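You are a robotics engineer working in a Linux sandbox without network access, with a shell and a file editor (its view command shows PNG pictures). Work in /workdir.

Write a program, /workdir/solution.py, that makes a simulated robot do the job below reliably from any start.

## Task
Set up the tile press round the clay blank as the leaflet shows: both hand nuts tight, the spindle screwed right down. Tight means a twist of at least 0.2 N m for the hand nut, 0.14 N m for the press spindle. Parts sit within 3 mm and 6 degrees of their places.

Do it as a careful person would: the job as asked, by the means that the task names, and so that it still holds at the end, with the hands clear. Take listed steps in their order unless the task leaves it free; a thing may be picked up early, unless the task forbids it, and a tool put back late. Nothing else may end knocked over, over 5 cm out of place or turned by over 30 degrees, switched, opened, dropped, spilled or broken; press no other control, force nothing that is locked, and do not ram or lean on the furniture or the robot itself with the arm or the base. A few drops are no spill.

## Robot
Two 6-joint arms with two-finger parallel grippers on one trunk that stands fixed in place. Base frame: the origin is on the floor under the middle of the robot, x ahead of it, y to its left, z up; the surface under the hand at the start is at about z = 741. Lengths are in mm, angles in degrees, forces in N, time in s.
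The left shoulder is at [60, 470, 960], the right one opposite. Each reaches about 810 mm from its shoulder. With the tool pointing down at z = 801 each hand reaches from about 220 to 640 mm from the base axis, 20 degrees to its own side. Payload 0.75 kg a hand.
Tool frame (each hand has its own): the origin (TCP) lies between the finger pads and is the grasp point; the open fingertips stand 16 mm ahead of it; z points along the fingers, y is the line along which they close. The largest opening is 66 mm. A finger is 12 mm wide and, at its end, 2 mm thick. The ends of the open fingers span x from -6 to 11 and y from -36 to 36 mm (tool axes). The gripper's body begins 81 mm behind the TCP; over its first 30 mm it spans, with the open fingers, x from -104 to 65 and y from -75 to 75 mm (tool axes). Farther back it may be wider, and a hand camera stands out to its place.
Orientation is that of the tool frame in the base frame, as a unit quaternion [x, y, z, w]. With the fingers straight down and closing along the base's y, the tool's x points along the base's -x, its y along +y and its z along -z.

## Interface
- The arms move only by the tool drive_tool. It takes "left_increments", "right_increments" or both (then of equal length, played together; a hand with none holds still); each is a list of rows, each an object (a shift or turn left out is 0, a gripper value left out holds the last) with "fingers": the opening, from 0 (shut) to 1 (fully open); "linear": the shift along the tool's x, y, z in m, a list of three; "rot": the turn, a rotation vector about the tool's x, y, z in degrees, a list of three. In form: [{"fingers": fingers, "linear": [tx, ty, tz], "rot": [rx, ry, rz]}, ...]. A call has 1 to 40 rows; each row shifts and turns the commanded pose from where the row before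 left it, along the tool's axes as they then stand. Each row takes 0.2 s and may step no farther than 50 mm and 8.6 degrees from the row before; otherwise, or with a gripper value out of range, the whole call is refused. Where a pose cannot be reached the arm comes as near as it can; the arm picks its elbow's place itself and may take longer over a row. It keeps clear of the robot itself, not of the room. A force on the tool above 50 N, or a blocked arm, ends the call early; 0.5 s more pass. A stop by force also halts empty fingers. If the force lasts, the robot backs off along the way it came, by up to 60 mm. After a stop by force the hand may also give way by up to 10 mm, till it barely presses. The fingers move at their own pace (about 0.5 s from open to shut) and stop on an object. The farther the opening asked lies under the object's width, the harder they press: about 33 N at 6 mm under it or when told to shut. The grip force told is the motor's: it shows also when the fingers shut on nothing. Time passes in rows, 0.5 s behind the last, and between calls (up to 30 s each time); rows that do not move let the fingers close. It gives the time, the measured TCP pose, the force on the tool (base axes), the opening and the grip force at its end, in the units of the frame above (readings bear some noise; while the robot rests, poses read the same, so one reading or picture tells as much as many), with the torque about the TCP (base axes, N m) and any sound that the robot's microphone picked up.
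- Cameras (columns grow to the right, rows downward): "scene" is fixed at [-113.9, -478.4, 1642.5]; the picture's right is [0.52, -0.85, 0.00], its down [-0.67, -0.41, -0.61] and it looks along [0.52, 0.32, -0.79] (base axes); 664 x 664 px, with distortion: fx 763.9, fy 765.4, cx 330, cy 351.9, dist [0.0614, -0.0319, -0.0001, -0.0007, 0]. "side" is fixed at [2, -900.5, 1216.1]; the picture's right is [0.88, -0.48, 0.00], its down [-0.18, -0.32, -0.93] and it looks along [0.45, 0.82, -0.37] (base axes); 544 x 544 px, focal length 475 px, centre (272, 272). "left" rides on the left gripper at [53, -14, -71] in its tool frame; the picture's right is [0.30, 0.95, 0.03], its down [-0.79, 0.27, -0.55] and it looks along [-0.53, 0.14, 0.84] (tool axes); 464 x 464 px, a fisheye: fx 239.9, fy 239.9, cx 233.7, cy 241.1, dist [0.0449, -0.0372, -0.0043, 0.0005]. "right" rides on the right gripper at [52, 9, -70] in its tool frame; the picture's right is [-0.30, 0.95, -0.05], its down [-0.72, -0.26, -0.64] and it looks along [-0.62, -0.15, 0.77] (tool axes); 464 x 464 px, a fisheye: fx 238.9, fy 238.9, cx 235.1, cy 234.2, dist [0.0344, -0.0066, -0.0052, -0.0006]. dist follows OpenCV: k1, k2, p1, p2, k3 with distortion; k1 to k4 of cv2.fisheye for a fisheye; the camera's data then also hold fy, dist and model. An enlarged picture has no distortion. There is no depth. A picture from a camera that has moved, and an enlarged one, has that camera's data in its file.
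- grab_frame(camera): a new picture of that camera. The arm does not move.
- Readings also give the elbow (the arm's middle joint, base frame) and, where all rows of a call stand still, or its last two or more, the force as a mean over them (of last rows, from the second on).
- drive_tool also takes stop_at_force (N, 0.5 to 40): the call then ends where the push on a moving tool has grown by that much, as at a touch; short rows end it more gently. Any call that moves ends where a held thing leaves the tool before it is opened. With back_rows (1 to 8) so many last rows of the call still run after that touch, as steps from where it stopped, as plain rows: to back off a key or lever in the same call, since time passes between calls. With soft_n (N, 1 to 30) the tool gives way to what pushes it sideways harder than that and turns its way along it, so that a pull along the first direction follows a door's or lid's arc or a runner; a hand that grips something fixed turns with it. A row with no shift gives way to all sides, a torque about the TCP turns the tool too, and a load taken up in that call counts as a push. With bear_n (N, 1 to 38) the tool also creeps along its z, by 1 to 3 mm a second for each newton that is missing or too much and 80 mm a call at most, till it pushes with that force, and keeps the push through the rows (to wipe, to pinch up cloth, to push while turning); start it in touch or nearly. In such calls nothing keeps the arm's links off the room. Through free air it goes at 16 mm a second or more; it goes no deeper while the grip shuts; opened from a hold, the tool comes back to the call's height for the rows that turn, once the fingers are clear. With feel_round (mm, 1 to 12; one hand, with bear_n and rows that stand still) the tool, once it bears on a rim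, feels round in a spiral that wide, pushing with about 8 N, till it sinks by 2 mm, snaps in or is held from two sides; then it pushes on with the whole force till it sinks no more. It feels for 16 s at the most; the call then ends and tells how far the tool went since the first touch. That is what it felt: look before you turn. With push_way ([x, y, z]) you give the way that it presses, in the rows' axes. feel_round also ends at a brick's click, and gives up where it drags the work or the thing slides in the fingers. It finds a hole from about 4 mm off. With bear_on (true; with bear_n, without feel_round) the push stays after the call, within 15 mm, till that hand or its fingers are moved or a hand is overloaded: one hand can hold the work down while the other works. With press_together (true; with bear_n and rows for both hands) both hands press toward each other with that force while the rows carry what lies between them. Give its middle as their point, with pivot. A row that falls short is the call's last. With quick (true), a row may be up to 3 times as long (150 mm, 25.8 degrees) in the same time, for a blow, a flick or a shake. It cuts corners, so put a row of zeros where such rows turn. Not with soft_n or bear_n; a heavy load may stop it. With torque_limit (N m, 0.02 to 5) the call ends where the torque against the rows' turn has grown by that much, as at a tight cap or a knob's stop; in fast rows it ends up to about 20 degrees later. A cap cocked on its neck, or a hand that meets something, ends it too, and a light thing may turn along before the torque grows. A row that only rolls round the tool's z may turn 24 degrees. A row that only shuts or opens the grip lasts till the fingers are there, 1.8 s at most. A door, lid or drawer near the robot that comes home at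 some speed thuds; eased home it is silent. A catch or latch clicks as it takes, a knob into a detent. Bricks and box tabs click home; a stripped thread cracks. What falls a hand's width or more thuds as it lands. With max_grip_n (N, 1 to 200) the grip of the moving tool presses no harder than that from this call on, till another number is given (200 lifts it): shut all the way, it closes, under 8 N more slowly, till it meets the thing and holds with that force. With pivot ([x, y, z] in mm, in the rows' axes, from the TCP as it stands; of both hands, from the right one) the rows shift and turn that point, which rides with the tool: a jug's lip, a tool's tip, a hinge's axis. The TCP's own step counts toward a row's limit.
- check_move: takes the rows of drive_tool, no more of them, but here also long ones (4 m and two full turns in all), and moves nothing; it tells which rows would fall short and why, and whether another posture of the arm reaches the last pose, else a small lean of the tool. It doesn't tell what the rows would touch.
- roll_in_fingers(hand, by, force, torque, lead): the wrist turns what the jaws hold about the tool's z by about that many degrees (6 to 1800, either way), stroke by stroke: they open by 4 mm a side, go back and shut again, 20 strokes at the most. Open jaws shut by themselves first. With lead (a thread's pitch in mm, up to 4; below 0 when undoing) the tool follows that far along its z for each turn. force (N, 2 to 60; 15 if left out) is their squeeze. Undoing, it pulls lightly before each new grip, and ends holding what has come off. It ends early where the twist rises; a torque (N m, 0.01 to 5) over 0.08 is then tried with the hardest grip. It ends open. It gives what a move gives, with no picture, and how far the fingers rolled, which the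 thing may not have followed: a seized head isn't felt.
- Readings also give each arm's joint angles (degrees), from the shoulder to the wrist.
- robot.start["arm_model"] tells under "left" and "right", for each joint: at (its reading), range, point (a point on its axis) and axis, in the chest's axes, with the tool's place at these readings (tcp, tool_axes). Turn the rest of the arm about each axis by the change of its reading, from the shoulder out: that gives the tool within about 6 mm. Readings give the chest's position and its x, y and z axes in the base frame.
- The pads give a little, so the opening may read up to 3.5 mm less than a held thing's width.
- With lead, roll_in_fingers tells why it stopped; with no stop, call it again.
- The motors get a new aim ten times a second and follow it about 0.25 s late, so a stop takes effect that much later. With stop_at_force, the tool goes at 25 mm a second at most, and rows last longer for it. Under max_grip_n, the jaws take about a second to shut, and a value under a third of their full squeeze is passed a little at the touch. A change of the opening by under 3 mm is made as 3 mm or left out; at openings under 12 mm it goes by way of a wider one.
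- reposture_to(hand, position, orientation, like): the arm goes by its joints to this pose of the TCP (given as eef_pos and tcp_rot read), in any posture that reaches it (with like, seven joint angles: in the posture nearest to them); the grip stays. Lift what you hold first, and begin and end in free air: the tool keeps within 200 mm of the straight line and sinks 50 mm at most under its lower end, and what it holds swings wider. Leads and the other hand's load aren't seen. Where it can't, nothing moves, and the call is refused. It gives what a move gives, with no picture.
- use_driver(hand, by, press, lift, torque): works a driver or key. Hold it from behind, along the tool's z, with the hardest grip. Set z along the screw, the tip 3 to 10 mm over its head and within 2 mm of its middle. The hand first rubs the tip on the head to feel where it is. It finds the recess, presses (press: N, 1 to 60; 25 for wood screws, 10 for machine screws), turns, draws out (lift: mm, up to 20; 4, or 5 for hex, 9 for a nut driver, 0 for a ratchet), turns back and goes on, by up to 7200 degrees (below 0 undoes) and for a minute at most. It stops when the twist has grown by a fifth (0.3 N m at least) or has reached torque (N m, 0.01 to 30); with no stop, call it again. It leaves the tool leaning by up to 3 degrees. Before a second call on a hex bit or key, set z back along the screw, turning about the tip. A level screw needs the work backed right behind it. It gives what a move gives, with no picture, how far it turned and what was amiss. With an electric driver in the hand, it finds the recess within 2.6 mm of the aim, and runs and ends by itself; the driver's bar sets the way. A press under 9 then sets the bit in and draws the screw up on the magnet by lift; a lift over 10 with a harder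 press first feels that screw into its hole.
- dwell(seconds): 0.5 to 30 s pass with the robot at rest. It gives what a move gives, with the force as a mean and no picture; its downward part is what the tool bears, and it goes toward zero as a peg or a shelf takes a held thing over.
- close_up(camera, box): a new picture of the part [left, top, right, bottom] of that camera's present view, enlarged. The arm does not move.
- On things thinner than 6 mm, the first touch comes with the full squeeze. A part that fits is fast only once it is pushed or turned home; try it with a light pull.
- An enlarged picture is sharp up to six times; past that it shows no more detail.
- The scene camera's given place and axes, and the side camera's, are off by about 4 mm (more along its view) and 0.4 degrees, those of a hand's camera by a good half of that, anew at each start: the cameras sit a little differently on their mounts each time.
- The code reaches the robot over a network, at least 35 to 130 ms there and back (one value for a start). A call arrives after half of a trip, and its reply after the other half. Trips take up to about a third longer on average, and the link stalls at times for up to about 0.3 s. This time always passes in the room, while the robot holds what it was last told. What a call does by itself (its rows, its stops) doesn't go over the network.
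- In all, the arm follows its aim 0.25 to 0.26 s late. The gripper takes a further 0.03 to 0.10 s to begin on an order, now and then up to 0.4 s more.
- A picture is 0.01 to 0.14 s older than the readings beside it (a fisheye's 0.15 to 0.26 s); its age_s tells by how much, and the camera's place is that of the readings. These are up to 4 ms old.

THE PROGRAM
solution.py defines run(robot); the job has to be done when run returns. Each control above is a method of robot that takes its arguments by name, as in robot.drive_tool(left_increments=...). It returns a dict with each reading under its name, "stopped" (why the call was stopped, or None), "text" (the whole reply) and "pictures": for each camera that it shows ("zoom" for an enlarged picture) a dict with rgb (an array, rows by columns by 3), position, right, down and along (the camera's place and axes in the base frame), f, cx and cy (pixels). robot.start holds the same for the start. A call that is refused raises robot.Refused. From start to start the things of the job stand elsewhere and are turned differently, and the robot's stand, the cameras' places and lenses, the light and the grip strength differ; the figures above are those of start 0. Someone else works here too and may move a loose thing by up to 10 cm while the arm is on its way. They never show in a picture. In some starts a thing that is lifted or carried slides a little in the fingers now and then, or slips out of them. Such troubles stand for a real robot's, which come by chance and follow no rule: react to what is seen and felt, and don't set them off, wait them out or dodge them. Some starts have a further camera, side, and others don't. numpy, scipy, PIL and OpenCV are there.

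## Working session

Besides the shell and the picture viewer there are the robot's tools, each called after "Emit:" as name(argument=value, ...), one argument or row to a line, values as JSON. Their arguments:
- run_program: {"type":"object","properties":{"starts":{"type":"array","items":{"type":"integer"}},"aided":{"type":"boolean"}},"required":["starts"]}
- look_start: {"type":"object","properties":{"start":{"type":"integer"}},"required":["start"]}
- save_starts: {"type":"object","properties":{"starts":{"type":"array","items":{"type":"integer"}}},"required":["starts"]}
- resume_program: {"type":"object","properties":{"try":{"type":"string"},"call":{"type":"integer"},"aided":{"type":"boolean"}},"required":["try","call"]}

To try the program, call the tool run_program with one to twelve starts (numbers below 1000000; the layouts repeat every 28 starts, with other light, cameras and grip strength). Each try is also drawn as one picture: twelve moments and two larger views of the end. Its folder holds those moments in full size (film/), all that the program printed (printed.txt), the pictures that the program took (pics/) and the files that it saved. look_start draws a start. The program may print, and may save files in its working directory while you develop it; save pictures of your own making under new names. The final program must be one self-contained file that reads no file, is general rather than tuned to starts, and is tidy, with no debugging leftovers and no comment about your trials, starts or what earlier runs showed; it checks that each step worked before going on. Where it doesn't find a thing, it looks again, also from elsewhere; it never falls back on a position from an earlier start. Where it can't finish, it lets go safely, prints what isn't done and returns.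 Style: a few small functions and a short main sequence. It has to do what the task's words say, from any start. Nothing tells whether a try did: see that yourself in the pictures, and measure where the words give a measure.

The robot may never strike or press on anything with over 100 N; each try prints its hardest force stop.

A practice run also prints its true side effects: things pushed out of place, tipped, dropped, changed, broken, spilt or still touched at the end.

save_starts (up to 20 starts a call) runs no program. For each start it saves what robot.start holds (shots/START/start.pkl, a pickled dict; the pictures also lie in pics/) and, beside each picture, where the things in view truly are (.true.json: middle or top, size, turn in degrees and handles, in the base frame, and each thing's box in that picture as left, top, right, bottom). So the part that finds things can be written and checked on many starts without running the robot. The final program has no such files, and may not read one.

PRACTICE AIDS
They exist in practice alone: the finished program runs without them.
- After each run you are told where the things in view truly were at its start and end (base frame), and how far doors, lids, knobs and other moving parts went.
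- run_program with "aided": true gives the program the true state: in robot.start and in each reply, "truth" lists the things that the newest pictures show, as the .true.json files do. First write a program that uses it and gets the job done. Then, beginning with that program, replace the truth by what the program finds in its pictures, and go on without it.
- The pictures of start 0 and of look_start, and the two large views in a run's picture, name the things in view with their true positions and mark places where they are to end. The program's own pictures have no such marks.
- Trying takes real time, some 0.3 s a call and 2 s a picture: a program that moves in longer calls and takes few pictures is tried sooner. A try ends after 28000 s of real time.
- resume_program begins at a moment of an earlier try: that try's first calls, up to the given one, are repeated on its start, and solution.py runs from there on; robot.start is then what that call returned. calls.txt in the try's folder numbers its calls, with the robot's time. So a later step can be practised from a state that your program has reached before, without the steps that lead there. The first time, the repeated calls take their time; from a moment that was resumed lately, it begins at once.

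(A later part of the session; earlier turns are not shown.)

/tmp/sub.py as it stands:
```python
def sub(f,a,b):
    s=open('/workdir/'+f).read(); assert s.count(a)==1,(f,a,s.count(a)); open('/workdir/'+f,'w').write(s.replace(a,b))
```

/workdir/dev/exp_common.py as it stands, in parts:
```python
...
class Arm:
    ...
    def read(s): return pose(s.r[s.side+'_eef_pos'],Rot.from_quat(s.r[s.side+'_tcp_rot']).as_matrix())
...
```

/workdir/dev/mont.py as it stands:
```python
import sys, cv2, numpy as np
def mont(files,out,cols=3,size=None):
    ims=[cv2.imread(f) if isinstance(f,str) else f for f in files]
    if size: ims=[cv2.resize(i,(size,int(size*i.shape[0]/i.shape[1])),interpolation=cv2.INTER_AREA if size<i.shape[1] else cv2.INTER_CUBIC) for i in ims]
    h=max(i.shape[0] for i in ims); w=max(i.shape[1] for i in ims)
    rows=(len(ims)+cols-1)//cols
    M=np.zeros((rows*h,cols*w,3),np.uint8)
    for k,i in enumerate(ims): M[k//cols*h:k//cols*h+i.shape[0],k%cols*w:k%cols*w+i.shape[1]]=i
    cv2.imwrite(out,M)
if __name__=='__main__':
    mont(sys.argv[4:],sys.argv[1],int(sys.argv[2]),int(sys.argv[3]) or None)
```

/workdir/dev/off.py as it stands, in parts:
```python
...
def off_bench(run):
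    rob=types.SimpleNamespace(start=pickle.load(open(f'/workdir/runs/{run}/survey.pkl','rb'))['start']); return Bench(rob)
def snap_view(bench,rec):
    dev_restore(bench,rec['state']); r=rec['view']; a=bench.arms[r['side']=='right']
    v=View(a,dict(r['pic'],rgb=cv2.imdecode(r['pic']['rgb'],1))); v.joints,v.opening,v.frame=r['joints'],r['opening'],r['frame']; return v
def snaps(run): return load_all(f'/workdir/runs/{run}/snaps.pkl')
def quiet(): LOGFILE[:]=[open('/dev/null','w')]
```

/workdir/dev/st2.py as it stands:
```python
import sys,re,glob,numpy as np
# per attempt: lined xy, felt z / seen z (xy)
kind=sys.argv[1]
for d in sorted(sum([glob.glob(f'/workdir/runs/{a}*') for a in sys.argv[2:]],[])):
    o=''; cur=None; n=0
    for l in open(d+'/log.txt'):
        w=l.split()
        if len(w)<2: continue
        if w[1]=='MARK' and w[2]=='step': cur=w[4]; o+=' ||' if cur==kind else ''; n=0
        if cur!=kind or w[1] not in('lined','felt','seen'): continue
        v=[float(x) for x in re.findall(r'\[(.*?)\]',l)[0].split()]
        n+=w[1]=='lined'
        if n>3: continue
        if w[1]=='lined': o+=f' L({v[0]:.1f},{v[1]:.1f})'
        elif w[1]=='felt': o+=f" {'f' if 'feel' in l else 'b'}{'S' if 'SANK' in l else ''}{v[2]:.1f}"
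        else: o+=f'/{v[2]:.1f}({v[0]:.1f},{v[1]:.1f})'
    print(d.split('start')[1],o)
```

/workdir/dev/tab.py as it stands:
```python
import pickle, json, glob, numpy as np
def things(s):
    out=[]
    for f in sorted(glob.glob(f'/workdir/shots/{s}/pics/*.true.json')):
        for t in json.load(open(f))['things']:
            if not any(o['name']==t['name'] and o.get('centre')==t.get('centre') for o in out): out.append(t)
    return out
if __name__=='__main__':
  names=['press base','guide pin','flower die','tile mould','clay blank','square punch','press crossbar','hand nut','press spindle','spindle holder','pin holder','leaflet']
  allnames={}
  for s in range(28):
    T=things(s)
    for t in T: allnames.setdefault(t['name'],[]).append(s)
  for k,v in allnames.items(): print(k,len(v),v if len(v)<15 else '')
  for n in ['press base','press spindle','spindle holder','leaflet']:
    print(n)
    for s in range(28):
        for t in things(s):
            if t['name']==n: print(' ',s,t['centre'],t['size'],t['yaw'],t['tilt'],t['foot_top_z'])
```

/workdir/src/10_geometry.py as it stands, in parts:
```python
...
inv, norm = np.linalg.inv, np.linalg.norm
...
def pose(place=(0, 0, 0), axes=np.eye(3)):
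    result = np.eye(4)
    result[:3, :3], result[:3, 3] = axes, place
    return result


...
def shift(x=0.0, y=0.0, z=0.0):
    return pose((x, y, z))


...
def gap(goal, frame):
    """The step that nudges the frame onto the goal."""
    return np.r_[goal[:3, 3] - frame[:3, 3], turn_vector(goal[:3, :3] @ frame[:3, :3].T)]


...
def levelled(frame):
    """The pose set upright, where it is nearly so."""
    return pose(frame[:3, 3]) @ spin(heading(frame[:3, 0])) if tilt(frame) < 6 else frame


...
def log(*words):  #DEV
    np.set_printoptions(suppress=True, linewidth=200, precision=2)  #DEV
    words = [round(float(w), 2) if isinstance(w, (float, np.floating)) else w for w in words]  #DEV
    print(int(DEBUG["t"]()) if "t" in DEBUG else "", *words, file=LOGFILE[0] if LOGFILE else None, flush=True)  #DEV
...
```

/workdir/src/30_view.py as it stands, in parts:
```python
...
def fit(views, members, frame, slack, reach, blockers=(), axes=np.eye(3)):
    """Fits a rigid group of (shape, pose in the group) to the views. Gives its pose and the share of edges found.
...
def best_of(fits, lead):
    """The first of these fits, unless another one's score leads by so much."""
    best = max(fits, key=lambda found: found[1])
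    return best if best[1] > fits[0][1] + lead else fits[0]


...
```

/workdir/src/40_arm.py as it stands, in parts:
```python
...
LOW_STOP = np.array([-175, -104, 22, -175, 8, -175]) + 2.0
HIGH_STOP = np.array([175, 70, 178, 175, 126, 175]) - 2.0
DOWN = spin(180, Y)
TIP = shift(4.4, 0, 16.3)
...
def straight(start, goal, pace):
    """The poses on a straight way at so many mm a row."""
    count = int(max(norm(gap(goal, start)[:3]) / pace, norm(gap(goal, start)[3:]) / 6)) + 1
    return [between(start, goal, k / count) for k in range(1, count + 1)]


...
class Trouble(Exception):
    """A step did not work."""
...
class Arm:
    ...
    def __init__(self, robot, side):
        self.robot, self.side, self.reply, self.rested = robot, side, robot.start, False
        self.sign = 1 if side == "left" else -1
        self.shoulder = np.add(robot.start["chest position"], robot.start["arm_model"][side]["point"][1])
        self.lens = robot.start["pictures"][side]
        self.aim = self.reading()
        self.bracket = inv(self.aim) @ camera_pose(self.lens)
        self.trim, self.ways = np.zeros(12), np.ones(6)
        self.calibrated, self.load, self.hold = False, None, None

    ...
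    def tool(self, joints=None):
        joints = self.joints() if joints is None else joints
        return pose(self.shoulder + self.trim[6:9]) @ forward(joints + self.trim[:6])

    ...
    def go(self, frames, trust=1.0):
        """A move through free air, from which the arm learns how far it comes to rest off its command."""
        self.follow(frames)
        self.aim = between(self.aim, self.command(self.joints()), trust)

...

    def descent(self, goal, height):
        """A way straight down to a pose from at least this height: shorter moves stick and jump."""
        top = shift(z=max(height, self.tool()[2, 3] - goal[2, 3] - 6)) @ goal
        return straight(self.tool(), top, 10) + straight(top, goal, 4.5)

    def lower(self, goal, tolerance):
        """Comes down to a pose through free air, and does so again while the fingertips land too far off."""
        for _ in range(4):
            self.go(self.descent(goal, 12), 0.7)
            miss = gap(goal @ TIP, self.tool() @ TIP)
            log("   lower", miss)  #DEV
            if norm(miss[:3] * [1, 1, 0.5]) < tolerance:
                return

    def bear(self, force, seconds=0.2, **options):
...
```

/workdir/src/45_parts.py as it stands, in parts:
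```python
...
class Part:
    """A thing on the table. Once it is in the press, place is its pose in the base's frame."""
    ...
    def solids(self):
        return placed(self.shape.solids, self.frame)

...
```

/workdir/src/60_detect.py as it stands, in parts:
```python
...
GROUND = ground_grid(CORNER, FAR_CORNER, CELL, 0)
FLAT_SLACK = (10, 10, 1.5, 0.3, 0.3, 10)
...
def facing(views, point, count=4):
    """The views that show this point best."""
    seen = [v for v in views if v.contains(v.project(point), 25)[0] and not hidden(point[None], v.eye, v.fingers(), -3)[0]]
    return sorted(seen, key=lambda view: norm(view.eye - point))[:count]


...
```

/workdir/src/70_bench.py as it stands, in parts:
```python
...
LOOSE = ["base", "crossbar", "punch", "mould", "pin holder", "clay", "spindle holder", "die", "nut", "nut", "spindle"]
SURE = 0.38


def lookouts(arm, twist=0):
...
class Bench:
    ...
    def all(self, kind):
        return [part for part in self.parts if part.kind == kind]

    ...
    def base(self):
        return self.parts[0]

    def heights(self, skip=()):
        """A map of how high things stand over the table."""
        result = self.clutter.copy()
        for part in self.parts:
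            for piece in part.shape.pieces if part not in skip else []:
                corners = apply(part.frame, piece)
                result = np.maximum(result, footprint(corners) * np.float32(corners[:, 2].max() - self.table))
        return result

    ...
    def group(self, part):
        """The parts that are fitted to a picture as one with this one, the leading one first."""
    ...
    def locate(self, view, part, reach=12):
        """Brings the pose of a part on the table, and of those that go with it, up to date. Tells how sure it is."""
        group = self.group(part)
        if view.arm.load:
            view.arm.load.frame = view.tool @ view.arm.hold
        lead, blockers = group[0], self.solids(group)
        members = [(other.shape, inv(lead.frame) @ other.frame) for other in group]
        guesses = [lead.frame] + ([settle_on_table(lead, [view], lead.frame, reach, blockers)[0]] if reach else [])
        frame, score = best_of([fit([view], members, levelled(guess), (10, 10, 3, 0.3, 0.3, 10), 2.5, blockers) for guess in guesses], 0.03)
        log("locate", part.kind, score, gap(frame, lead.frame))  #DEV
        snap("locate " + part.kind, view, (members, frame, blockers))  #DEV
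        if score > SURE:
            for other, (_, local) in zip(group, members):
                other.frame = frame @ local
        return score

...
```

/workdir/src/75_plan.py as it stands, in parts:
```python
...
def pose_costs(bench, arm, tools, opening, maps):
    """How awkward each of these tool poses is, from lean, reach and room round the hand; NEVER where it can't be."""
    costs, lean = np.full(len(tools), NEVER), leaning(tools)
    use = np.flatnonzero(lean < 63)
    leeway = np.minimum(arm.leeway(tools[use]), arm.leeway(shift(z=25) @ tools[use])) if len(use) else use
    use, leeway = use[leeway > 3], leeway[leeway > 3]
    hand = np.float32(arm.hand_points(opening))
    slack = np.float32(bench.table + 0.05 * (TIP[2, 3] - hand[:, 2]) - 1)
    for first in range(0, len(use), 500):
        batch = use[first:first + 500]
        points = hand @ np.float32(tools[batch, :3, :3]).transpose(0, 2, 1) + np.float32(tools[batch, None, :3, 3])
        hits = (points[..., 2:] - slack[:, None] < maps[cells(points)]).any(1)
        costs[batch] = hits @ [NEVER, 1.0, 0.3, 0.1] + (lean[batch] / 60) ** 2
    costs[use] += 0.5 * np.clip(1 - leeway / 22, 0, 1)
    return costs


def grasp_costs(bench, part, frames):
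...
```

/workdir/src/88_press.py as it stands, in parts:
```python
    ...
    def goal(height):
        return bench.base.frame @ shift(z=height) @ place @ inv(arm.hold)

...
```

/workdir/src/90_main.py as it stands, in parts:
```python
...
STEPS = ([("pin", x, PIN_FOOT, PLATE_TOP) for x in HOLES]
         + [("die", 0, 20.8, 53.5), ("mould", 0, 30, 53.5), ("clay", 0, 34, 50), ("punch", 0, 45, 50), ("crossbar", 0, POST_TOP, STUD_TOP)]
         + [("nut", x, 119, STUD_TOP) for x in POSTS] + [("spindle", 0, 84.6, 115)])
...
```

```bash
cd /workdir && cat > /tmp/z.py <<'E'
exec(open('/workdir/dev/off.py').read()); quiet()
for s in (12,0,2,4,7,9,26):
    run=f'022_start{s}'; S=snaps(run); b=off_bench(run)
    sel=[a for a in S if a['tag']=='locate base' and any(x['load'] is not None and a['state']['parts'][x['load']][0]=='crossbar' for x in a['state']['arms'])][:6]
    B0=sel[0]['state']['parts'][0][1]
    print(s,[a['n'] for a in sel])
    for zs in (3,0.5,0.15):
        cur=B0; o=''
        for a in sel:
            v=snap_view(b,a); g=b.group(b.base); mem=[(p.shape,inv(b.base.frame)@p.frame) for p in g]
            cur,sc=fit([v],mem,levelled(cur),(10,10,zs,.3,.3,10),2.5,b.solids(g))
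            d=gap(cur,B0); o+=' | %.1f %.1f %.1f y%.1f s%.2f'%(*d[:3],d[5],sc)
        print('  ',zs,o)
E
python3 /tmp/z.py
```

```text
12 [81, 82, 83, 85, 86, 87]
   3  | 0.4 0.2 -1.4 y-0.2 s0.69 | 0.9 0.3 -5.0 y0.1 s0.68 | 1.0 -0.2 -5.2 y0.4 s0.61 | 0.8 0.2 -5.5 y0.0 s0.70 | 0.9 -0.1 -6.2 y0.1 s0.74 | 1.1 -0.2 -5.7 y0.1 s0.61
   0.5  | 0.4 0.3 -0.1 y-0.3 s0.70 | 0.8 0.3 -0.2 y0.5 s0.72 | 0.9 -0.3 -0.1 y0.7 s0.61 | 0.8 0.1 -0.1 y0.4 s0.71 | 0.7 -0.3 -0.3 y0.6 s0.74 | 1.0 -0.6 -0.3 y1.0 s0.59
   0.15  | 0.4 0.3 -0.0 y-0.3 s0.70 | 0.8 0.3 -0.0 y0.5 s0.71 | 1.1 -0.3 -0.0 y0.7 s0.60 | 0.8 0.1 -0.0 y0.4 s0.72 | 0.7 -0.2 -0.0 y0.6 s0.74 | 1.0 -0.5 -0.0 y0.9 s0.58
0 [91, 92, 93]
   3  | 0.0 -0.1 -1.0 y0.2 s0.77 | 0.3 -0.4 0.1 y0.0 s0.76 | 0.0 -0.5 0.3 y0.0 s0.72
   0.5  | 0.2 -0.2 -0.0 y0.2 s0.77 | 0.3 -0.4 0.0 y0.1 s0.77 | 0.0 -0.5 0.1 y0.0 s0.71
   0.15  | 0.2 -0.2 -0.0 y0.2 s0.77 | 0.3 -0.4 0.0 y0.0 s0.76 | 0.0 -0.5 0.0 y0.0 s0.70
2 [69, 70, 71]
   3  | -0.6 -0.7 0.7 y0.2 s0.78 | -0.8 -0.8 -0.9 y-0.0 s0.82 | -1.0 -0.9 -2.1 y0.1 s0.72
   0.5  | -0.7 -0.8 0.0 y0.2 s0.79 | -0.7 -0.7 -0.1 y-0.1 s0.82 | -0.7 -0.6 -0.0 y0.1 s0.69
   0.15  | -0.7 -0.8 0.0 y0.2 s0.80 | -0.7 -0.7 -0.0 y-0.1 s0.82 | -0.7 -0.6 -0.0 y0.1 s0.70
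4 [71, 72]
   3  | -0.9 1.5 -0.7 y-0.3 s0.67 | -0.8 1.4 -0.4 y-0.3 s0.70
   0.5  | -0.9 1.5 -0.1 y-0.3 s0.68 | -0.7 1.5 -0.1 y-0.3 s0.68
   0.15  | -0.9 1.5 -0.0 y-0.3 s0.68 | -0.7 1.5 -0.0 y-0.3 s0.67
7 [91, 92]
   3  | -0.2 1.5 -2.0 y-0.2 s0.82 | -0.1 1.3 -0.2 y-0.2 s0.81
   0.5  | -0.1 0.8 -0.1 y-0.2 s0.82 | -0.1 1.1 0.0 y-0.2 s0.80
   0.15  | -0.0 0.8 -0.0 y-0.2 s0.82 | -0.1 1.1 0.0 y-0.2 s0.80
9 [76, 77]
   3  | 0.7 0.3 -0.1 y-0.4 s0.80 | 0.9 0.2 0.4 y-0.1 s0.80
   0.5  | 0.7 0.3 -0.0 y-0.4 s0.80 | 0.9 0.2 0.2 y-0.1 s0.79
   0.15  | 0.7 0.3 -0.0 y-0.4 s0.80 | 1.0 0.2 0.0 y-0.1 s0.79
26 [104, 105]
   3  | 0.7 0.2 1.0 y-0.2 s0.59 | 1.1 0.2 1.0 y-0.0 s0.72
   0.5  | 1.0 -0.1 0.0 y-0.1 s0.61 | 1.0 0.2 0.5 y-0.0 s0.70
   0.15  | 1.0 -0.1 0.0 y-0.1 s0.61 | 1.0 -0.0 0.1 y-0.0 s0.68
```

```bash
cd /workdir && for s in 0 2 4 7 26; do echo == $s; grep -A2 -B3 "TROUBLE" runs/022_start$s/log.txt | grep -v snap | cut -c1-200; done; grep -l "left the tool" runs/0[01]*/log.txt; grep -h "left the tool" runs/0[01]*/log.txt runs/0[01]*/printed.txt | head
```

```text
== 0
== 2
== 4
866 plan spindle 1.11 now 0.64 direct 1.11 arm 1 goal [374.93  29.15 815.14] lean 47.87 24.64 w 45.39
880 locate spindle 0.1 [ 13.6  -13.13   0.41  -0.01   0.01  -1.  ]
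880 TROUBLE the spindle is not where it was
880    TRUTH press spindle [323.0, -211.0, 750.0] 66.0 73 [709.0, 790.0] {}
896 search spindle 150 0.67
== 7
982    lower [ -6.86   7.36 -10.53   0.59  -0.37   0.86]
987 locate spindle 0.12 [-2.11 -2.77 -0.21  0.    0.   -2.86]
987 TROUBLE the spindle did not stay where it was laid
987    TRUTH press spindle [391.0, 19.0, 747.0] 155.0 73 [705.0, 790.0] {}
1008 search spindle 150 0.61
== 26
121 pick mould off [ 0.24  0.34 -0.9   0.07  0.14 -0.12]
122 gripped 52.1 52.58 33.0
124 TROUBLE the left arm was stopped: stopped in row 7 (left hand): the held thing left the tool; the commanded pose is now the measured one
124    TRUTH tile mould [464.0, 252.0, 757.0] 4.0 0 [747.0, 766.0] {}
140 search mould 150 0.63
--
682 gripped 29.8 30.04 33.0
685 hold crossbar 0.92 [-0.05 -0.26  0.01 -0.09 -0.08  0.03] 0.92 [-0.06 -0.25  0.03 -0.14 -0.1   0.03]
688 TROUBLE the right arm was stopped: stopped in row 9 (right hand): the held thing left the tool; the commanded pose is now the measured one
688    TRUTH press crossbar [390.0, -67.0, 756.0] -90.0 0 [747.0, 765.0] {}
704 search crossbar 150 0.8
runs/011_start26/log.txt
125 the left arm was stopped: stopped in row 5 (left hand): the held thing left the tool; the commanded pose is now the measured one
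drag left t 78.1 cmd [357.8 176.6 790. ] err [-0.8 -0.6 -4.9] [ 0.6  0.7 -0.2] F [1.1, -0.9, -0.7] [-0.04, 0.03, 0.01] op 0.0 24.7 stopped in row 7 (left hand): the held thing left the tool; the commanded pose is now the measured one
```

```bash
cd /workdir && cat > /tmp/z.py <<'E'
exec(open('/workdir/dev/off.py').read()); quiet()
for s,kind,t1 in ((9,'clay',370),(12,'mould',370)):
    run=f'022_start{s}'; S=snaps(run); b=off_bench(run); o=''
    for a in S:
        if a['state']['t']>t1: break
        v=snap_view(b,a); p=b.all(kind)[0]
        if v.fisheye is None or not facing([v],p.middle): continue
        fr,sc=fit([v],p.alone,p.frame,FLAT_SLACK,4,b.solids([p]))
        o+=' t%d d%d %.2f |'%(a['state']['t'],norm(v.eye-p.middle),sc)
    print(s,kind,o)
E
python3 /tmp/z.py; grep "plan\|MARK" runs/022_start9/log.txt | head -20 | cut -c1-120;  grep "plan\|MARK" runs/022_start12/log.txt | head -20 | cut -c1-120
```

```text
9 clay  t326 d243 0.80 | t329 d232 0.80 | t332 d225 0.80 | t336 d239 0.79 | t368 d133 0.02 |
12 mould  t185 d276 0.70 | t190 d269 0.68 | t198 d261 0.62 | t267 d291 0.70 | t367 d137 0.05 |
71 MARK survey
188 MARK step 0 pin
188 plan pin 0.05 now 0.03 direct 0.05 arm 0 goal [485.12 167.05 742.33] lean 9.93 9.69 w 7.91
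236 MARK step 1 pin
236 plan pin 0.06 now 0.03 direct 0.06 arm 0 goal [435.56 109.25 743.07] lean 9.98 10.17 w 7.91
271 MARK step 2 die
271 plan die 0.13 now 0.13 direct 0.13 arm 0 goal [460.39 138.55 756.14] lean 0.14 0.09 w 55.38
316 MARK step 3 mould
316 plan mould 0.01 now 0.01 direct 0.01 arm 0 goal [460.02 137.83 765.33] lean 4.95 4.97 w 55.38
362 MARK step 4 clay
362 plan clay 0.01 now 0.01 direct 0.01 arm 0 goal [460.56 138.59 780.93] lean 4.91 4.85 w 42.52
381 plan clay 0.05 now 0.03 direct 0.05 arm 0 goal [460.56 138.59 780.93] lean 9.99 9.85 w 42.52
411 MARK step 5 punch
411 plan punch 1.17 now 0.4 direct 1000.0 arm 1 via [290.     0.01 735.15] lean 15.02 15.02 w 21.75
448 plan punch 0.01 now 0.01 direct 0.01 arm 0 goal [460.28 138.16 780.73] lean 5.0 4.98 w 21.75
488 MARK step 6 crossbar
488 plan crossbar 0.75 now 0.69 direct 0.75 arm 0 goal [459.82 138.42 830.42] lean 15.01 14.77 w 31.64
526 MARK step 7 nut
526 plan nut 0.43 now 0.37 direct 0.43 arm 0 goal [507.58 195.9  853.45] lean 14.99 15.05 w 27.39
695 MARK step 8 nut
71 MARK survey
142 MARK step 0 pin
142 plan pin 0.97 now 0.62 direct 0.97 arm 1 goal [ 486.21 -172.62  752.25] lean 30.04 30.13 w 7.46
178 MARK step 1 pin
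178 plan pin 1.08 now 0.75 direct 1.08 arm 1 goal [ 458.89 -237.96  752.69] lean 35.11 34.9 w 7.46
222 MARK step 2 die
222 plan die 2.32 now 0.97 direct 1000.0 arm 0 via [350.    29.98 744.69] lean 40.15 40.15 w 52.21
267 plan die 2.5 now 0.97 direct 1000.0 arm 0 via [380.01   0.   744.61] lean 40.06 40.06 w 52.21
304 plan die 0.19 now 0.18 direct 0.19 arm 1 goal [ 471.65 -205.16  764.68] lean 4.98 4.86 w 52.21
355 MARK step 3 mould
355 plan mould 1.04 now 0.03 direct 1000.0 arm 0 via [380.01  30.   744.59] lean 9.99 9.99 w 52.21
381 plan mould 1.09 now 0.11 direct 1000.0 arm 0 via [380.    14.99 744.59] lean 15.04 15.04 w 52.21
409 plan mould 0.21 now 0.18 direct 0.21 arm 1 goal [ 472.53 -204.1   773.89] lean 9.86 9.93 w 52.21
453 MARK step 4 clay
453 plan clay 0.02 now 0.01 direct 0.02 arm 1 goal [ 473.01 -203.87  788.5 ] lean 4.95 4.86 w 40.09
483 MARK step 5 punch
483 plan punch 0.0 now 0.0 direct 0.0 arm 1 goal [ 472.61 -203.96  787.4 ] lean 0.12 0.18 w 20.51
522 MARK step 6 crossbar
522 plan crossbar 0.0 now 0.0 direct 0.0 arm 1 goal [ 473.44 -202.74  835.34] lean 0.17 0.33 w 29.83
661 plan crossbar 0.0 now 0.0 direct 0.0 arm 1 goal [ 474.76 -204.2   827.69] lean 0.07 0.15 w 29.83
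```

```bash
cd /workdir && cp -r src /tmp/src_022 && cat > /tmp/e.py <<'E'
exec(open('dev/sub.py').read())
A='src/40_arm.py'
sub(A,'HIGH_STOP = np.array([175, 70, 178, 175, 126, 175]) - 2.0','HIGH_STOP = np.array([175, 70, 155, 175, 126, 175]) - 2.0')
sub(A,'self.calibrated, self.load, self.hold = False, None, None','self.calibrated, self.load, self.hold, self.barred = False, None, None, []')
sub(A,'''        for _ in range(4):
            self.go(self.descent(goal, 12), 0.7)
            miss = gap(goal @ TIP, self.tool() @ TIP)
            log("   lower", miss)  #DEV
            if norm(miss[:3] * [1, 1, 0.5]) < tolerance:
                return
''','''        for count in range(10):
            self.go(self.descent(goal, 12), max(0.7 * 0.7 ** count, 0.35))
            miss = norm(gap(goal @ TIP, self.tool() @ TIP)[:3] * [1, 1, 0.5])
            log("   lower", gap(goal @ TIP, self.tool() @ TIP))  #DEV
            if miss < tolerance + 0.12 * count or (count > 0 and miss > 7):
                break
        if miss > 7:
            self.barred.append(goal)
            raise Trouble(f"the {self.side} arm does not get to {goal[:3, 3].round()}")
''')
sub(A,'''    def descent(self''','''    def rise(self, height, pace=8.0):
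        self.go(straight(self.tool(), shift(z=height) @ self.tool(), pace))

    def descent(self''')
B='src/70_bench.py'
sub(B,'SURE = 0.38\n','SURE = 0.38\nROBOT_FRONT = np.float32(115 * (GROUND[..., 0] < 190))\n')
sub(B,'result = self.clutter.copy()','result = np.maximum(self.clutter, ROBOT_FRONT)')
sub(B,'''        frame, score = best_of([fit([view], members, levelled(guess), (10, 10, 3, 0.3, 0.3, 10), 2.5, blockers) for guess in guesses], 0.03)
''','''        slack = (10, 10, 0.6 if view.arm.load else 3, 0.3, 0.3, 10)
        frame, score = best_of([fit([view], members, levelled(guess), slack, 2.5, blockers) for guess in guesses], 0.03)
''')
P='src/75_plan.py'
sub(P,'''    costs[use] += 0.5 * np.clip(1 - leeway / 22, 0, 1)
''','''    costs[use] += 0.5 * np.clip(1 - leeway / 22, 0, 1)
    for barred in arm.barred:
        costs += 3 * (norm((tools - barred) * [150, 150, 150, 1], axis=(1, 2)) < 80)
''')
E
python3 /tmp/e.py; cat dev/sub.py; python3 - <<'E'
import json,glob,collections
c=collections.Counter()
for f in glob.glob('/workdir/shots/*/pics/*scene.true.json'):
    d=json.load(open(f)); d=d if isinstance(d,list) else d.get('things',d)
    for t in d: c[t['name'],t.get('tilt')]+=1
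print(sorted(c.items(),key=str))
E
```

```text
def sub(f,a,b):
    s=open('/workdir/'+f).read(); assert s.count(a)==1,(f,a,s.count(a)); open('/workdir/'+f,'w').write(s.replace(a,b))
[(('clay blank', 0), 34), (('flower die', 0), 34), (('folded orange t-shirt', None), 17), (('guide pin', 0), 68), (('hand nut', 0), 68), (('leaflet', 0), 7), (('pin holder', 0), 34), (('press base', 0), 34), (('press crossbar', 0), 34), (('press spindle', 73), 34), (('spindle holder', 0), 22), (('spindle holder', 180), 1), (('spindle holder', 90), 7), (('square punch', 0), 34), (('tile mould', 0), 34)]
```

```bash
cd /workdir && for k in nut punch spindle; do python3 dev/st2.py $k 022 | cut -c1-260; done; grep -h "dragged\|drag grasp\|drag error" runs/022_*/log.txt | cut -c1-150
```

```text
0  || L(-0.5,0.1) b4.5/4.5(0.6,-0.0) fS1.9/2.2(1.3,0.1) || L(-0.9,0.1) b3.8/4.0(-2.4,0.4) f3.9/3.9(-2.5,-8.3) L(-0.2,-0.3) b3.9/3.9(0.4,0.3) fS0.6/0.8(1.4,-0.1)
12 
18 
2  || L(0.5,-0.1) b4.4/4.5(-1.2,0.6) fS-0.3/0.9(0.6,-1.1) || L(-0.3,0.2) b0.0/0.1(-0.6,-0.7)
26  || L(-0.1,-1.0) b0.2/0.3(-0.3,-0.8) || L(-0.2,-0.2) b0.3/0.1(0.3,-0.1)
4  || L(-0.8,-0.8) b4.3/4.1(-2.4,0.2) fS0.6/0.6(0.2,-0.1) || L(-0.4,0.8) b4.2/4.0(-0.7,1.1) fS0.6/1.0(1.2,0.0)
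7  || L(-0.7,0.6) b-0.2/-0.1(0.2,-0.4) || L(-0.6,0.1) b-0.7/-0.7(0.5,0.4)
9  || L(-0.1,0.7) b4.5/4.3(-0.0,0.6) f1.3/-0.1(-0.8,-4.7) || L(-0.1,1.7) b5.3/5.7(-3.0,2.3) f0.9/0.7(-11.0,11.9) L(0.5,-1.2) b2.7/3.0(-1.0,-0.5) f2.8/2.8(-4.8,-6.6) L(0.6,0.3) b2.8/2.9(-0.9,-0.3) f2.4/2.1(-1.0,-2.1)
0  || L(0.4,-0.6) b-1.8/-1.4(-1.1,0.3)
12  || L(-0.1,-0.6) b-2.1/-2.0(0.6,1.5)
18 
2  || L(-0.5,-0.2) b-1.2/-1.3(-1.7,0.4)
26  || L(-0.3,1.0) b-1.9/-0.8(-1.4,1.2)
4  || L(-2.5,1.2) b3.4/3.4(-5.2,2.2) f-1.7/-1.7(-4.4,-2.1)
7  || L(-0.3,0.2) b-1.6/-1.6(-0.9,-1.8)
9  || L(0.6,0.1) b-0.7/-0.3(-0.2,1.9)
0  || L(-0.0,0.7) b22.9/23.4(-0.5,1.1) fS-2.8/-2.2(3.2,-2.9)
12 
18 
2  || L(0.5,1.3) b26.2/26.4(0.9,1.1) f26.6/26.8(1.4,5.2) L(-0.1,-0.6) b-4.9/-4.5(0.7,0.2)
26  || L(-0.3,0.6) b-1.9/-2.2(0.2,1.0)
4  || L(-0.0,0.8) b-0.8/-1.5(-0.5,0.7)
7  || L(0.1,-0.4) b-2.8/-2.1(0.8,0.2)
9  ||
163 drag grasp 0.16 1 lean 5.35 along 0.99 [   0. -120.    0.]
189 dragged [-19.84 -85.53  -0.88   1.19   0.07   5.44] 16.8 [-3.4 11.5  0.8]
207 drag error [-12.37  16.71   1.55   0.07  -0.38  -7.58] turn 38.95
207 drag grasp 0.08 1 lean 0.38 along -0.99 [-98.99 -98.99   0.  ]
234 dragged [-95.17 -91.25  -1.37   0.77  -1.12   1.13] 16.8 [ 9.   6.9 -2.8]
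248 drag error [-2.54 -1.41  0.05  0.02 -0.37 -0.11] turn 12.03
71 drag grasp 0.07 1 lean 0.25 along 0.99 [-45.   -77.94   0.  ]
125 dragged [-51.91 -47.69  -0.37   1.15  -0.5    3.59] 16.7 [ 7.  13.5 -7. ]
142 drag error [-6.75 18.32  0.58  0.16 -0.17 -7.92] turn -9.27
140 drag grasp 0.92 0 lean 25.13 along 1.0 [ 70.   121.24   0.  ]
165 dragged [39.74 77.27 -0.96 -0.13  0.49 -5.37] 16.6 [  0.6 -11.   -4.6]
181 drag error [ -9.05 -31.18   0.65  -0.2    0.04  13.95] turn -35.51
181 drag grasp 0.45 0 lean 14.97 along -1.0 [  0. 140.   0.]
210 dragged [-23.15  87.83  -0.98  -1.03   0.34  -6.32] 16.9 [  0.3 -14.6  -0.3]
227 drag error [-15.88 -33.22  -0.07  -0.21  -0.12   4.01] turn -9.84
227 drag grasp 0.06 0 lean 5.19 along 1.0 [ 28.47 106.25   0.  ]
250 dragged [11.72 60.55 -0.7  -1.16  0.68 -4.91] 16.8 [-1.2 -9.5 -2.2]
265 drag error [ -8.42 -27.85  -0.3   -0.21  -0.13   0.94] turn -12.34
265 drag grasp 0.02 0 lean 5.14 along 1.0 [  0. 140.   0.]
289 dragged [-8.72 86.36 -1.07 -1.6   0.27 -5.15] 17.1 [  1.7 -13.3  -6.2]
304 drag error [ -6.83 -28.38  -0.3   -0.26  -0.19   0.08] turn -0.3
140 drag grasp 0.09 0 lean 0.21 along -0.99 [-125.57   33.65    0.  ]
166 dragged [-114.22   41.1    -2.11   -0.16   -0.68    1.87] 17.6 [ 9.4 -1.1 -7.7]
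181 drag error [ 0.4   3.17  0.45 -0.27 -0.2  -1.15] turn -3.61
179 drag grasp 4.02 0 lean 50.04 along -0.23 [-86.6  50.    0. ]
210 dragged [-78.13  59.76  -0.33  -0.67  -0.04   1.73] 14.6 [10.7 -5.8 -1.4]
227 drag error [-0.67 16.3   0.5  -0.03 -0.08 -0.39] turn 32.84
227 drag grasp 0.51 0 lean 15.07 along -1.0 [-36.23 135.23   0.  ]
259 dragged [-56.91  82.93  -1.01  -1.85  -0.48  -5.49] 17.1 [  5.  -16.5  -0.7]
275 drag error [-18.74 -37.41   0.95   0.02  -0.04   4.47] turn 16.0
275 drag grasp 0.07 0 lean 0.05 along -0.99 [-98.99  98.99   0.  ]
302 dragged [-99.85  81.93  -0.71  -1.11  -0.47  -1.47] 16.7 [  7.9 -10.4  -3.7]
317 drag error [-3.49 -9.06  1.44  0.04 -0.12  6.84] turn 21.02
74 drag grasp 0.49 1 lean 9.89 along -0.99 [-86.93 -23.29   0.  ]
123 dragged [-67.96 -38.8   -6.73  -0.76   0.17  -2.85] 16.8 [10.1  3.2 -7.8]
144 drag error [  6.93 -12.36   0.63  -0.45  -0.03   1.24] turn -28.83
136 drag grasp 0.18 0 lean 5.06 along -1.0 [  0. 140.   0.]
161 dragged [-20.52 100.5   -0.39  -1.19  -0.13  -4.64] 17.5 [ -0.1 -12.8  -2.7]
177 drag error [-13.3  -23.26   0.94  -0.06  -0.31   4.04] turn -1.38
177 drag grasp 0.05 0 lean 0.31 along 1.0 [ 70.   121.24   0.  ]
200 dragged [49.02 67.48 -0.57 -1.41  0.91 -5.21] 17.8 [-6.1 -9.6  3.9]
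214 drag error [ -7.43 -41.42   0.77  -0.34  -0.32   3.39] turn -18.78
71 drag grasp 0.34 0 lean 15.06 along 1.0 [ 31.06 115.91   0.  ]
130 dragged [12.74 84.02 -1.15 -0.69  0.35 -3.48] 17.7 [ 2.7 -8.9 -6.3]
144 drag error [-10.4  -14.87  -0.31  -0.45   0.     1.64] turn -6.71
144 drag grasp 1.12 0 lean 25.45 along -0.99 [-115.91   31.06    0.  ]
174 dragged [-106.64   41.05   -5.94    0.46   -0.48    0.5 ] 17.5 [ 6.9 -3.  -1.6]
188 drag error [-4.05 14.52 -0.02 -0.34  0.09  3.51] turn -37.18
```

```bash
cd /workdir && cat > /tmp/z.py <<'E'
exec(open('/workdir/dev/off.py').read()); quiet()
import collections; R=collections.defaultdict(list)
for s in (0,2,4,7,9,12,18,26):
    run=f'022_start{s}'; S=[a for a in snaps(run) if a['tag']=='mounted']; b=off_bench(run)
    for i,a in enumerate(S):
        v=snap_view(b,a)
        def seat(j): k,x,z,_=STEPS[j]; return b.base.frame@pose(b.scale*(X*x+Z*z))
        cur=min(b.all(STEPS[i][0]),key=lambda p:norm(p.frame[:3,3]-seat(i)[:3,3]))
        g=min((seat(i)@t for t in cur.twins),key=lambda f:norm(gap(f,cur.frame)[3:]))
        fr,sc=fit([v],cur.alone,g,(2,2,3,2,2,10),3,b.solids([cur])); d=gap(fr,g); R[cur.kind+'+'].append('%.2f(%.1f,%.1f,%.0f)'%(sc,norm(d[:2]),d[2],norm(d[3:5]))); cur.frame=g
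        if i<9:
            p=Part(STEPS[i+1][0],b.scale); fr,sc=fit([v],p.alone,seat(i+1),(2,2,3,2,2,10),3,b.solids()); d=gap(fr,seat(i+1)); R[p.kind+'-'].append('%.2f(%.1f,%.1f,%.0f)'%(sc,norm(d[:2]),d[2],norm(d[3:5])))
for k in sorted(R): print(k,*R[k])
E
python3 /tmp/z.py
```

```text
clay+ 0.75(0.4,-1.6,1) 0.80(0.6,-1.0,2) 0.78(0.4,-2.9,0) 0.82(1.8,2.0,1) 0.77(0.7,-3.8,0) 0.76(1.2,-1.2,0) 0.60(0.5,0.5,1)
clay- 0.83(0.6,-0.9,1) 0.41(0.8,-0.1,0) 0.53(1.1,-3.2,0) 0.81(1.8,2.1,1) 0.73(1.2,-1.7,1) 0.36(1.1,-0.2,0) 0.42(0.2,-3.0,0) 0.49(0.8,3.5,0)
crossbar+ 0.77(1.1,-1.0,1) 0.79(1.2,-0.8,1) 0.80(1.2,-0.2,1) 0.83(0.3,-0.7,1) 0.82(0.7,-0.4,1) 0.69(0.7,0.7,1)
crossbar- 0.13(0.5,-0.5,1) 0.11(0.4,-0.2,1) 0.08(0.2,-0.2,0) 0.13(0.3,0.4,0) 0.20(1.2,0.3,1) 0.12(0.3,0.8,1) 0.09(0.5,-0.5,0)
die+ 0.71(0.7,-0.3,0) 0.74(1.0,-0.1,1) 0.70(1.1,0.2,1) 0.75(1.0,0.1,1) 0.73(0.8,-0.1,1) 0.69(1.4,0.2,0) 0.73(0.7,-0.3,1) 0.66(1.2,0.4,1)
die- 0.07(0.3,0.9,0) 0.07(0.1,-1.1,0) 0.07(0.8,0.4,0) 0.05(0.6,-0.2,0) 0.08(0.7,-1.0,0) 0.04(0.6,0.5,0) 0.09(0.5,-0.5,0) 0.04(0.5,-1.0,0)
mould+ 0.74(1.3,-0.5,2) 0.81(1.4,-0.5,1) 0.80(0.8,0.1,0) 0.80(1.2,-0.7,1) 0.82(1.3,-0.6,1) 0.90(1.4,-0.3,1) 0.90(0.3,-0.7,1) 0.74(1.1,-0.1,2)
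mould- 0.31(0.5,-1.0,0) 0.27(1.1,-0.4,0) 0.30(0.8,-1.5,1) 0.33(0.6,-0.8,1) 0.26(0.4,-0.8,1) 0.33(0.1,-0.6,0) 0.31(0.5,-1.2,1) 0.28(0.6,-1.3,1)
nut+ 0.63(0.9,0.8,1) 0.63(1.2,0.4,0) 0.70(2.1,-1.8,1) 0.60(1.0,-0.5,0) 0.71(0.5,-0.7,0) 0.65(1.2,0.3,1) 0.75(0.2,-1.3,1) 0.74(0.9,-1.1,0) 0.59(1.0,2.0,1) 0.65(1.0,2.4,0) 0.67(1.0,-0.9,1) 0.58(1.1,-1.0,0)
nut- 0.27(0.4,-1.3,0) 0.11(0.4,-0.2,0) 0.11(0.9,-1.0,0) 0.00(0.0,0.0,0) 0.14(0.8,-0.4,0) 0.00(0.0,0.0,0) 0.17(1.6,-0.4,0) 0.00(0.0,0.0,0) 0.21(0.7,-0.5,0) 0.30(1.5,-0.8,0) 0.16(0.8,-0.4,0) 0.00(0.0,0.0,0)
pin+ 0.61(1.0,0.0,1) 0.36(0.4,0.8,0) 0.66(0.6,-0.3,0) 0.62(0.4,-0.9,1) 0.37(0.7,0.3,0) 0.58(0.3,-1.2,0) 0.62(0.4,-0.3,0) 0.57(0.2,-0.4,0) 0.64(0.4,-0.5,0) 0.65(0.7,-0.9,0) 0.59(0.2,-0.9,0) 0.55(0.5,-0.4,0) 0.66(0.5,-0.0,1) 0.65(0.7,-0.1,1) 0.37(0.1,0.0,0) 0.54(0.2,-0.9,0)
pin- 0.56(0.2,-0.7,2) 0.14(0.1,0.3,1) 0.14(0.2,0.6,1) 0.15(0.0,0.3,0) 0.17(0.1,0.1,0) 0.06(0.1,-0.1,0) 0.15(0.1,0.0,0) 0.16(0.2,0.2,0)
punch+ 0.69(0.9,1.1,2) 0.61(0.2,0.8,1) 0.35(1.0,-1.3,1) 0.71(1.0,-0.6,1) 0.70(1.4,1.3,1) 0.63(0.6,0.3,2) 0.63(1.2,1.1,2)
punch- 0.45(0.6,-0.2,0) 0.52(0.8,-0.2,1) 0.50(1.0,-2.1,1) 0.30(0.7,2.1,1) 0.50(0.6,-1.3,1) 0.41(0.2,-3.6,1) 0.50(1.4,-1.9,0)
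spindle+ 0.51(0.4,-1.9,1) 0.30(0.3,-1.6,0) 0.65(0.4,-2.2,1) 0.45(0.3,-2.2,0) 0.41(0.3,-1.6,0)
spindle- 0.14(0.2,-0.2,0) 0.04(0.3,0.4,0) 0.12(0.3,0.2,0) 0.13(0.3,-0.0,0) 0.12(0.0,-0.2,0) 0.11(0.3,-0.1,0)
```

```bash
cd /workdir && cat > dev/st4.py <<'E'
import sys,re,glob
for d in sorted(sum([glob.glob(f'/workdir/runs/{a}*') for a in sys.argv[1:]],[])):
    o=''; n=0
    for l in open(d+'/log.txt'):
        w=l.split()
        if len(w)>2 and w[1]=='hold':
            v=[float(x) for x in re.findall(r'-?\d+\.\d*',l)]; n+=1
            if v[7]>v[0]+.1 or max(v[0],v[7])<.3: o+=f' {w[0]}{w[2][:3]} {v[0]:.2f}>{v[7]:.2f}({v[8]:.0f},{v[10]:.0f},{v[12]:.0f}°)'
    print(d.split('/')[-1],n,o)
E
python3 dev/st4.py 022
```

```text
022_start0 33  151pun 0.31>0.74(-0,-1,2°) 156pun 0.20>0.72(0,5,-3°) 517cla 0.69>0.79(1,-2,0°) 681nut 0.46>0.69(-0,2,1°)
022_start12 52  342die 0.54>0.68(-0,2,-3°) 507pun 0.36>0.57(-0,5,0°) 571cro 0.71>0.83(0,-0,2°) 641cro 0.63>0.84(0,2,2°) 914cro 0.58>0.79(-0,3,-1°)
022_start18 12  323pin 0.31>0.43(-0,-1,-1°) 456mou 0.42>0.74(-1,-2,-1°) 492cla 0.33>0.81(-2,-2,1°)
022_start2 25  809spi 0.42>0.55(4,-4,-0°)
022_start26 33  559cla 0.65>0.81(0,-1,-2°) 638pun 0.43>0.72(-2,8,-1°) 647pun 0.39>0.58(0,2,1°) 1135spi 0.26>0.29(-10,6,-12°)
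022_start4 24  172pin 0.29>0.43(-1,3,-2°) 372cla 0.28>0.79(-0,5,-1°) 515nut 0.22>0.69(1,4,4°) 849spi 0.35>0.48(1,-8,5°) 859spi 0.13>0.44(5,4,-1°)
022_start7 36 
022_start9 25  303die 0.49>0.71(-0,1,-4°) 397cla 0.62>0.77(1,-1,3°) 402cla 0.37>0.77(-1,3,-7°) 473pun 0.62>0.74(1,-1,0°)
```

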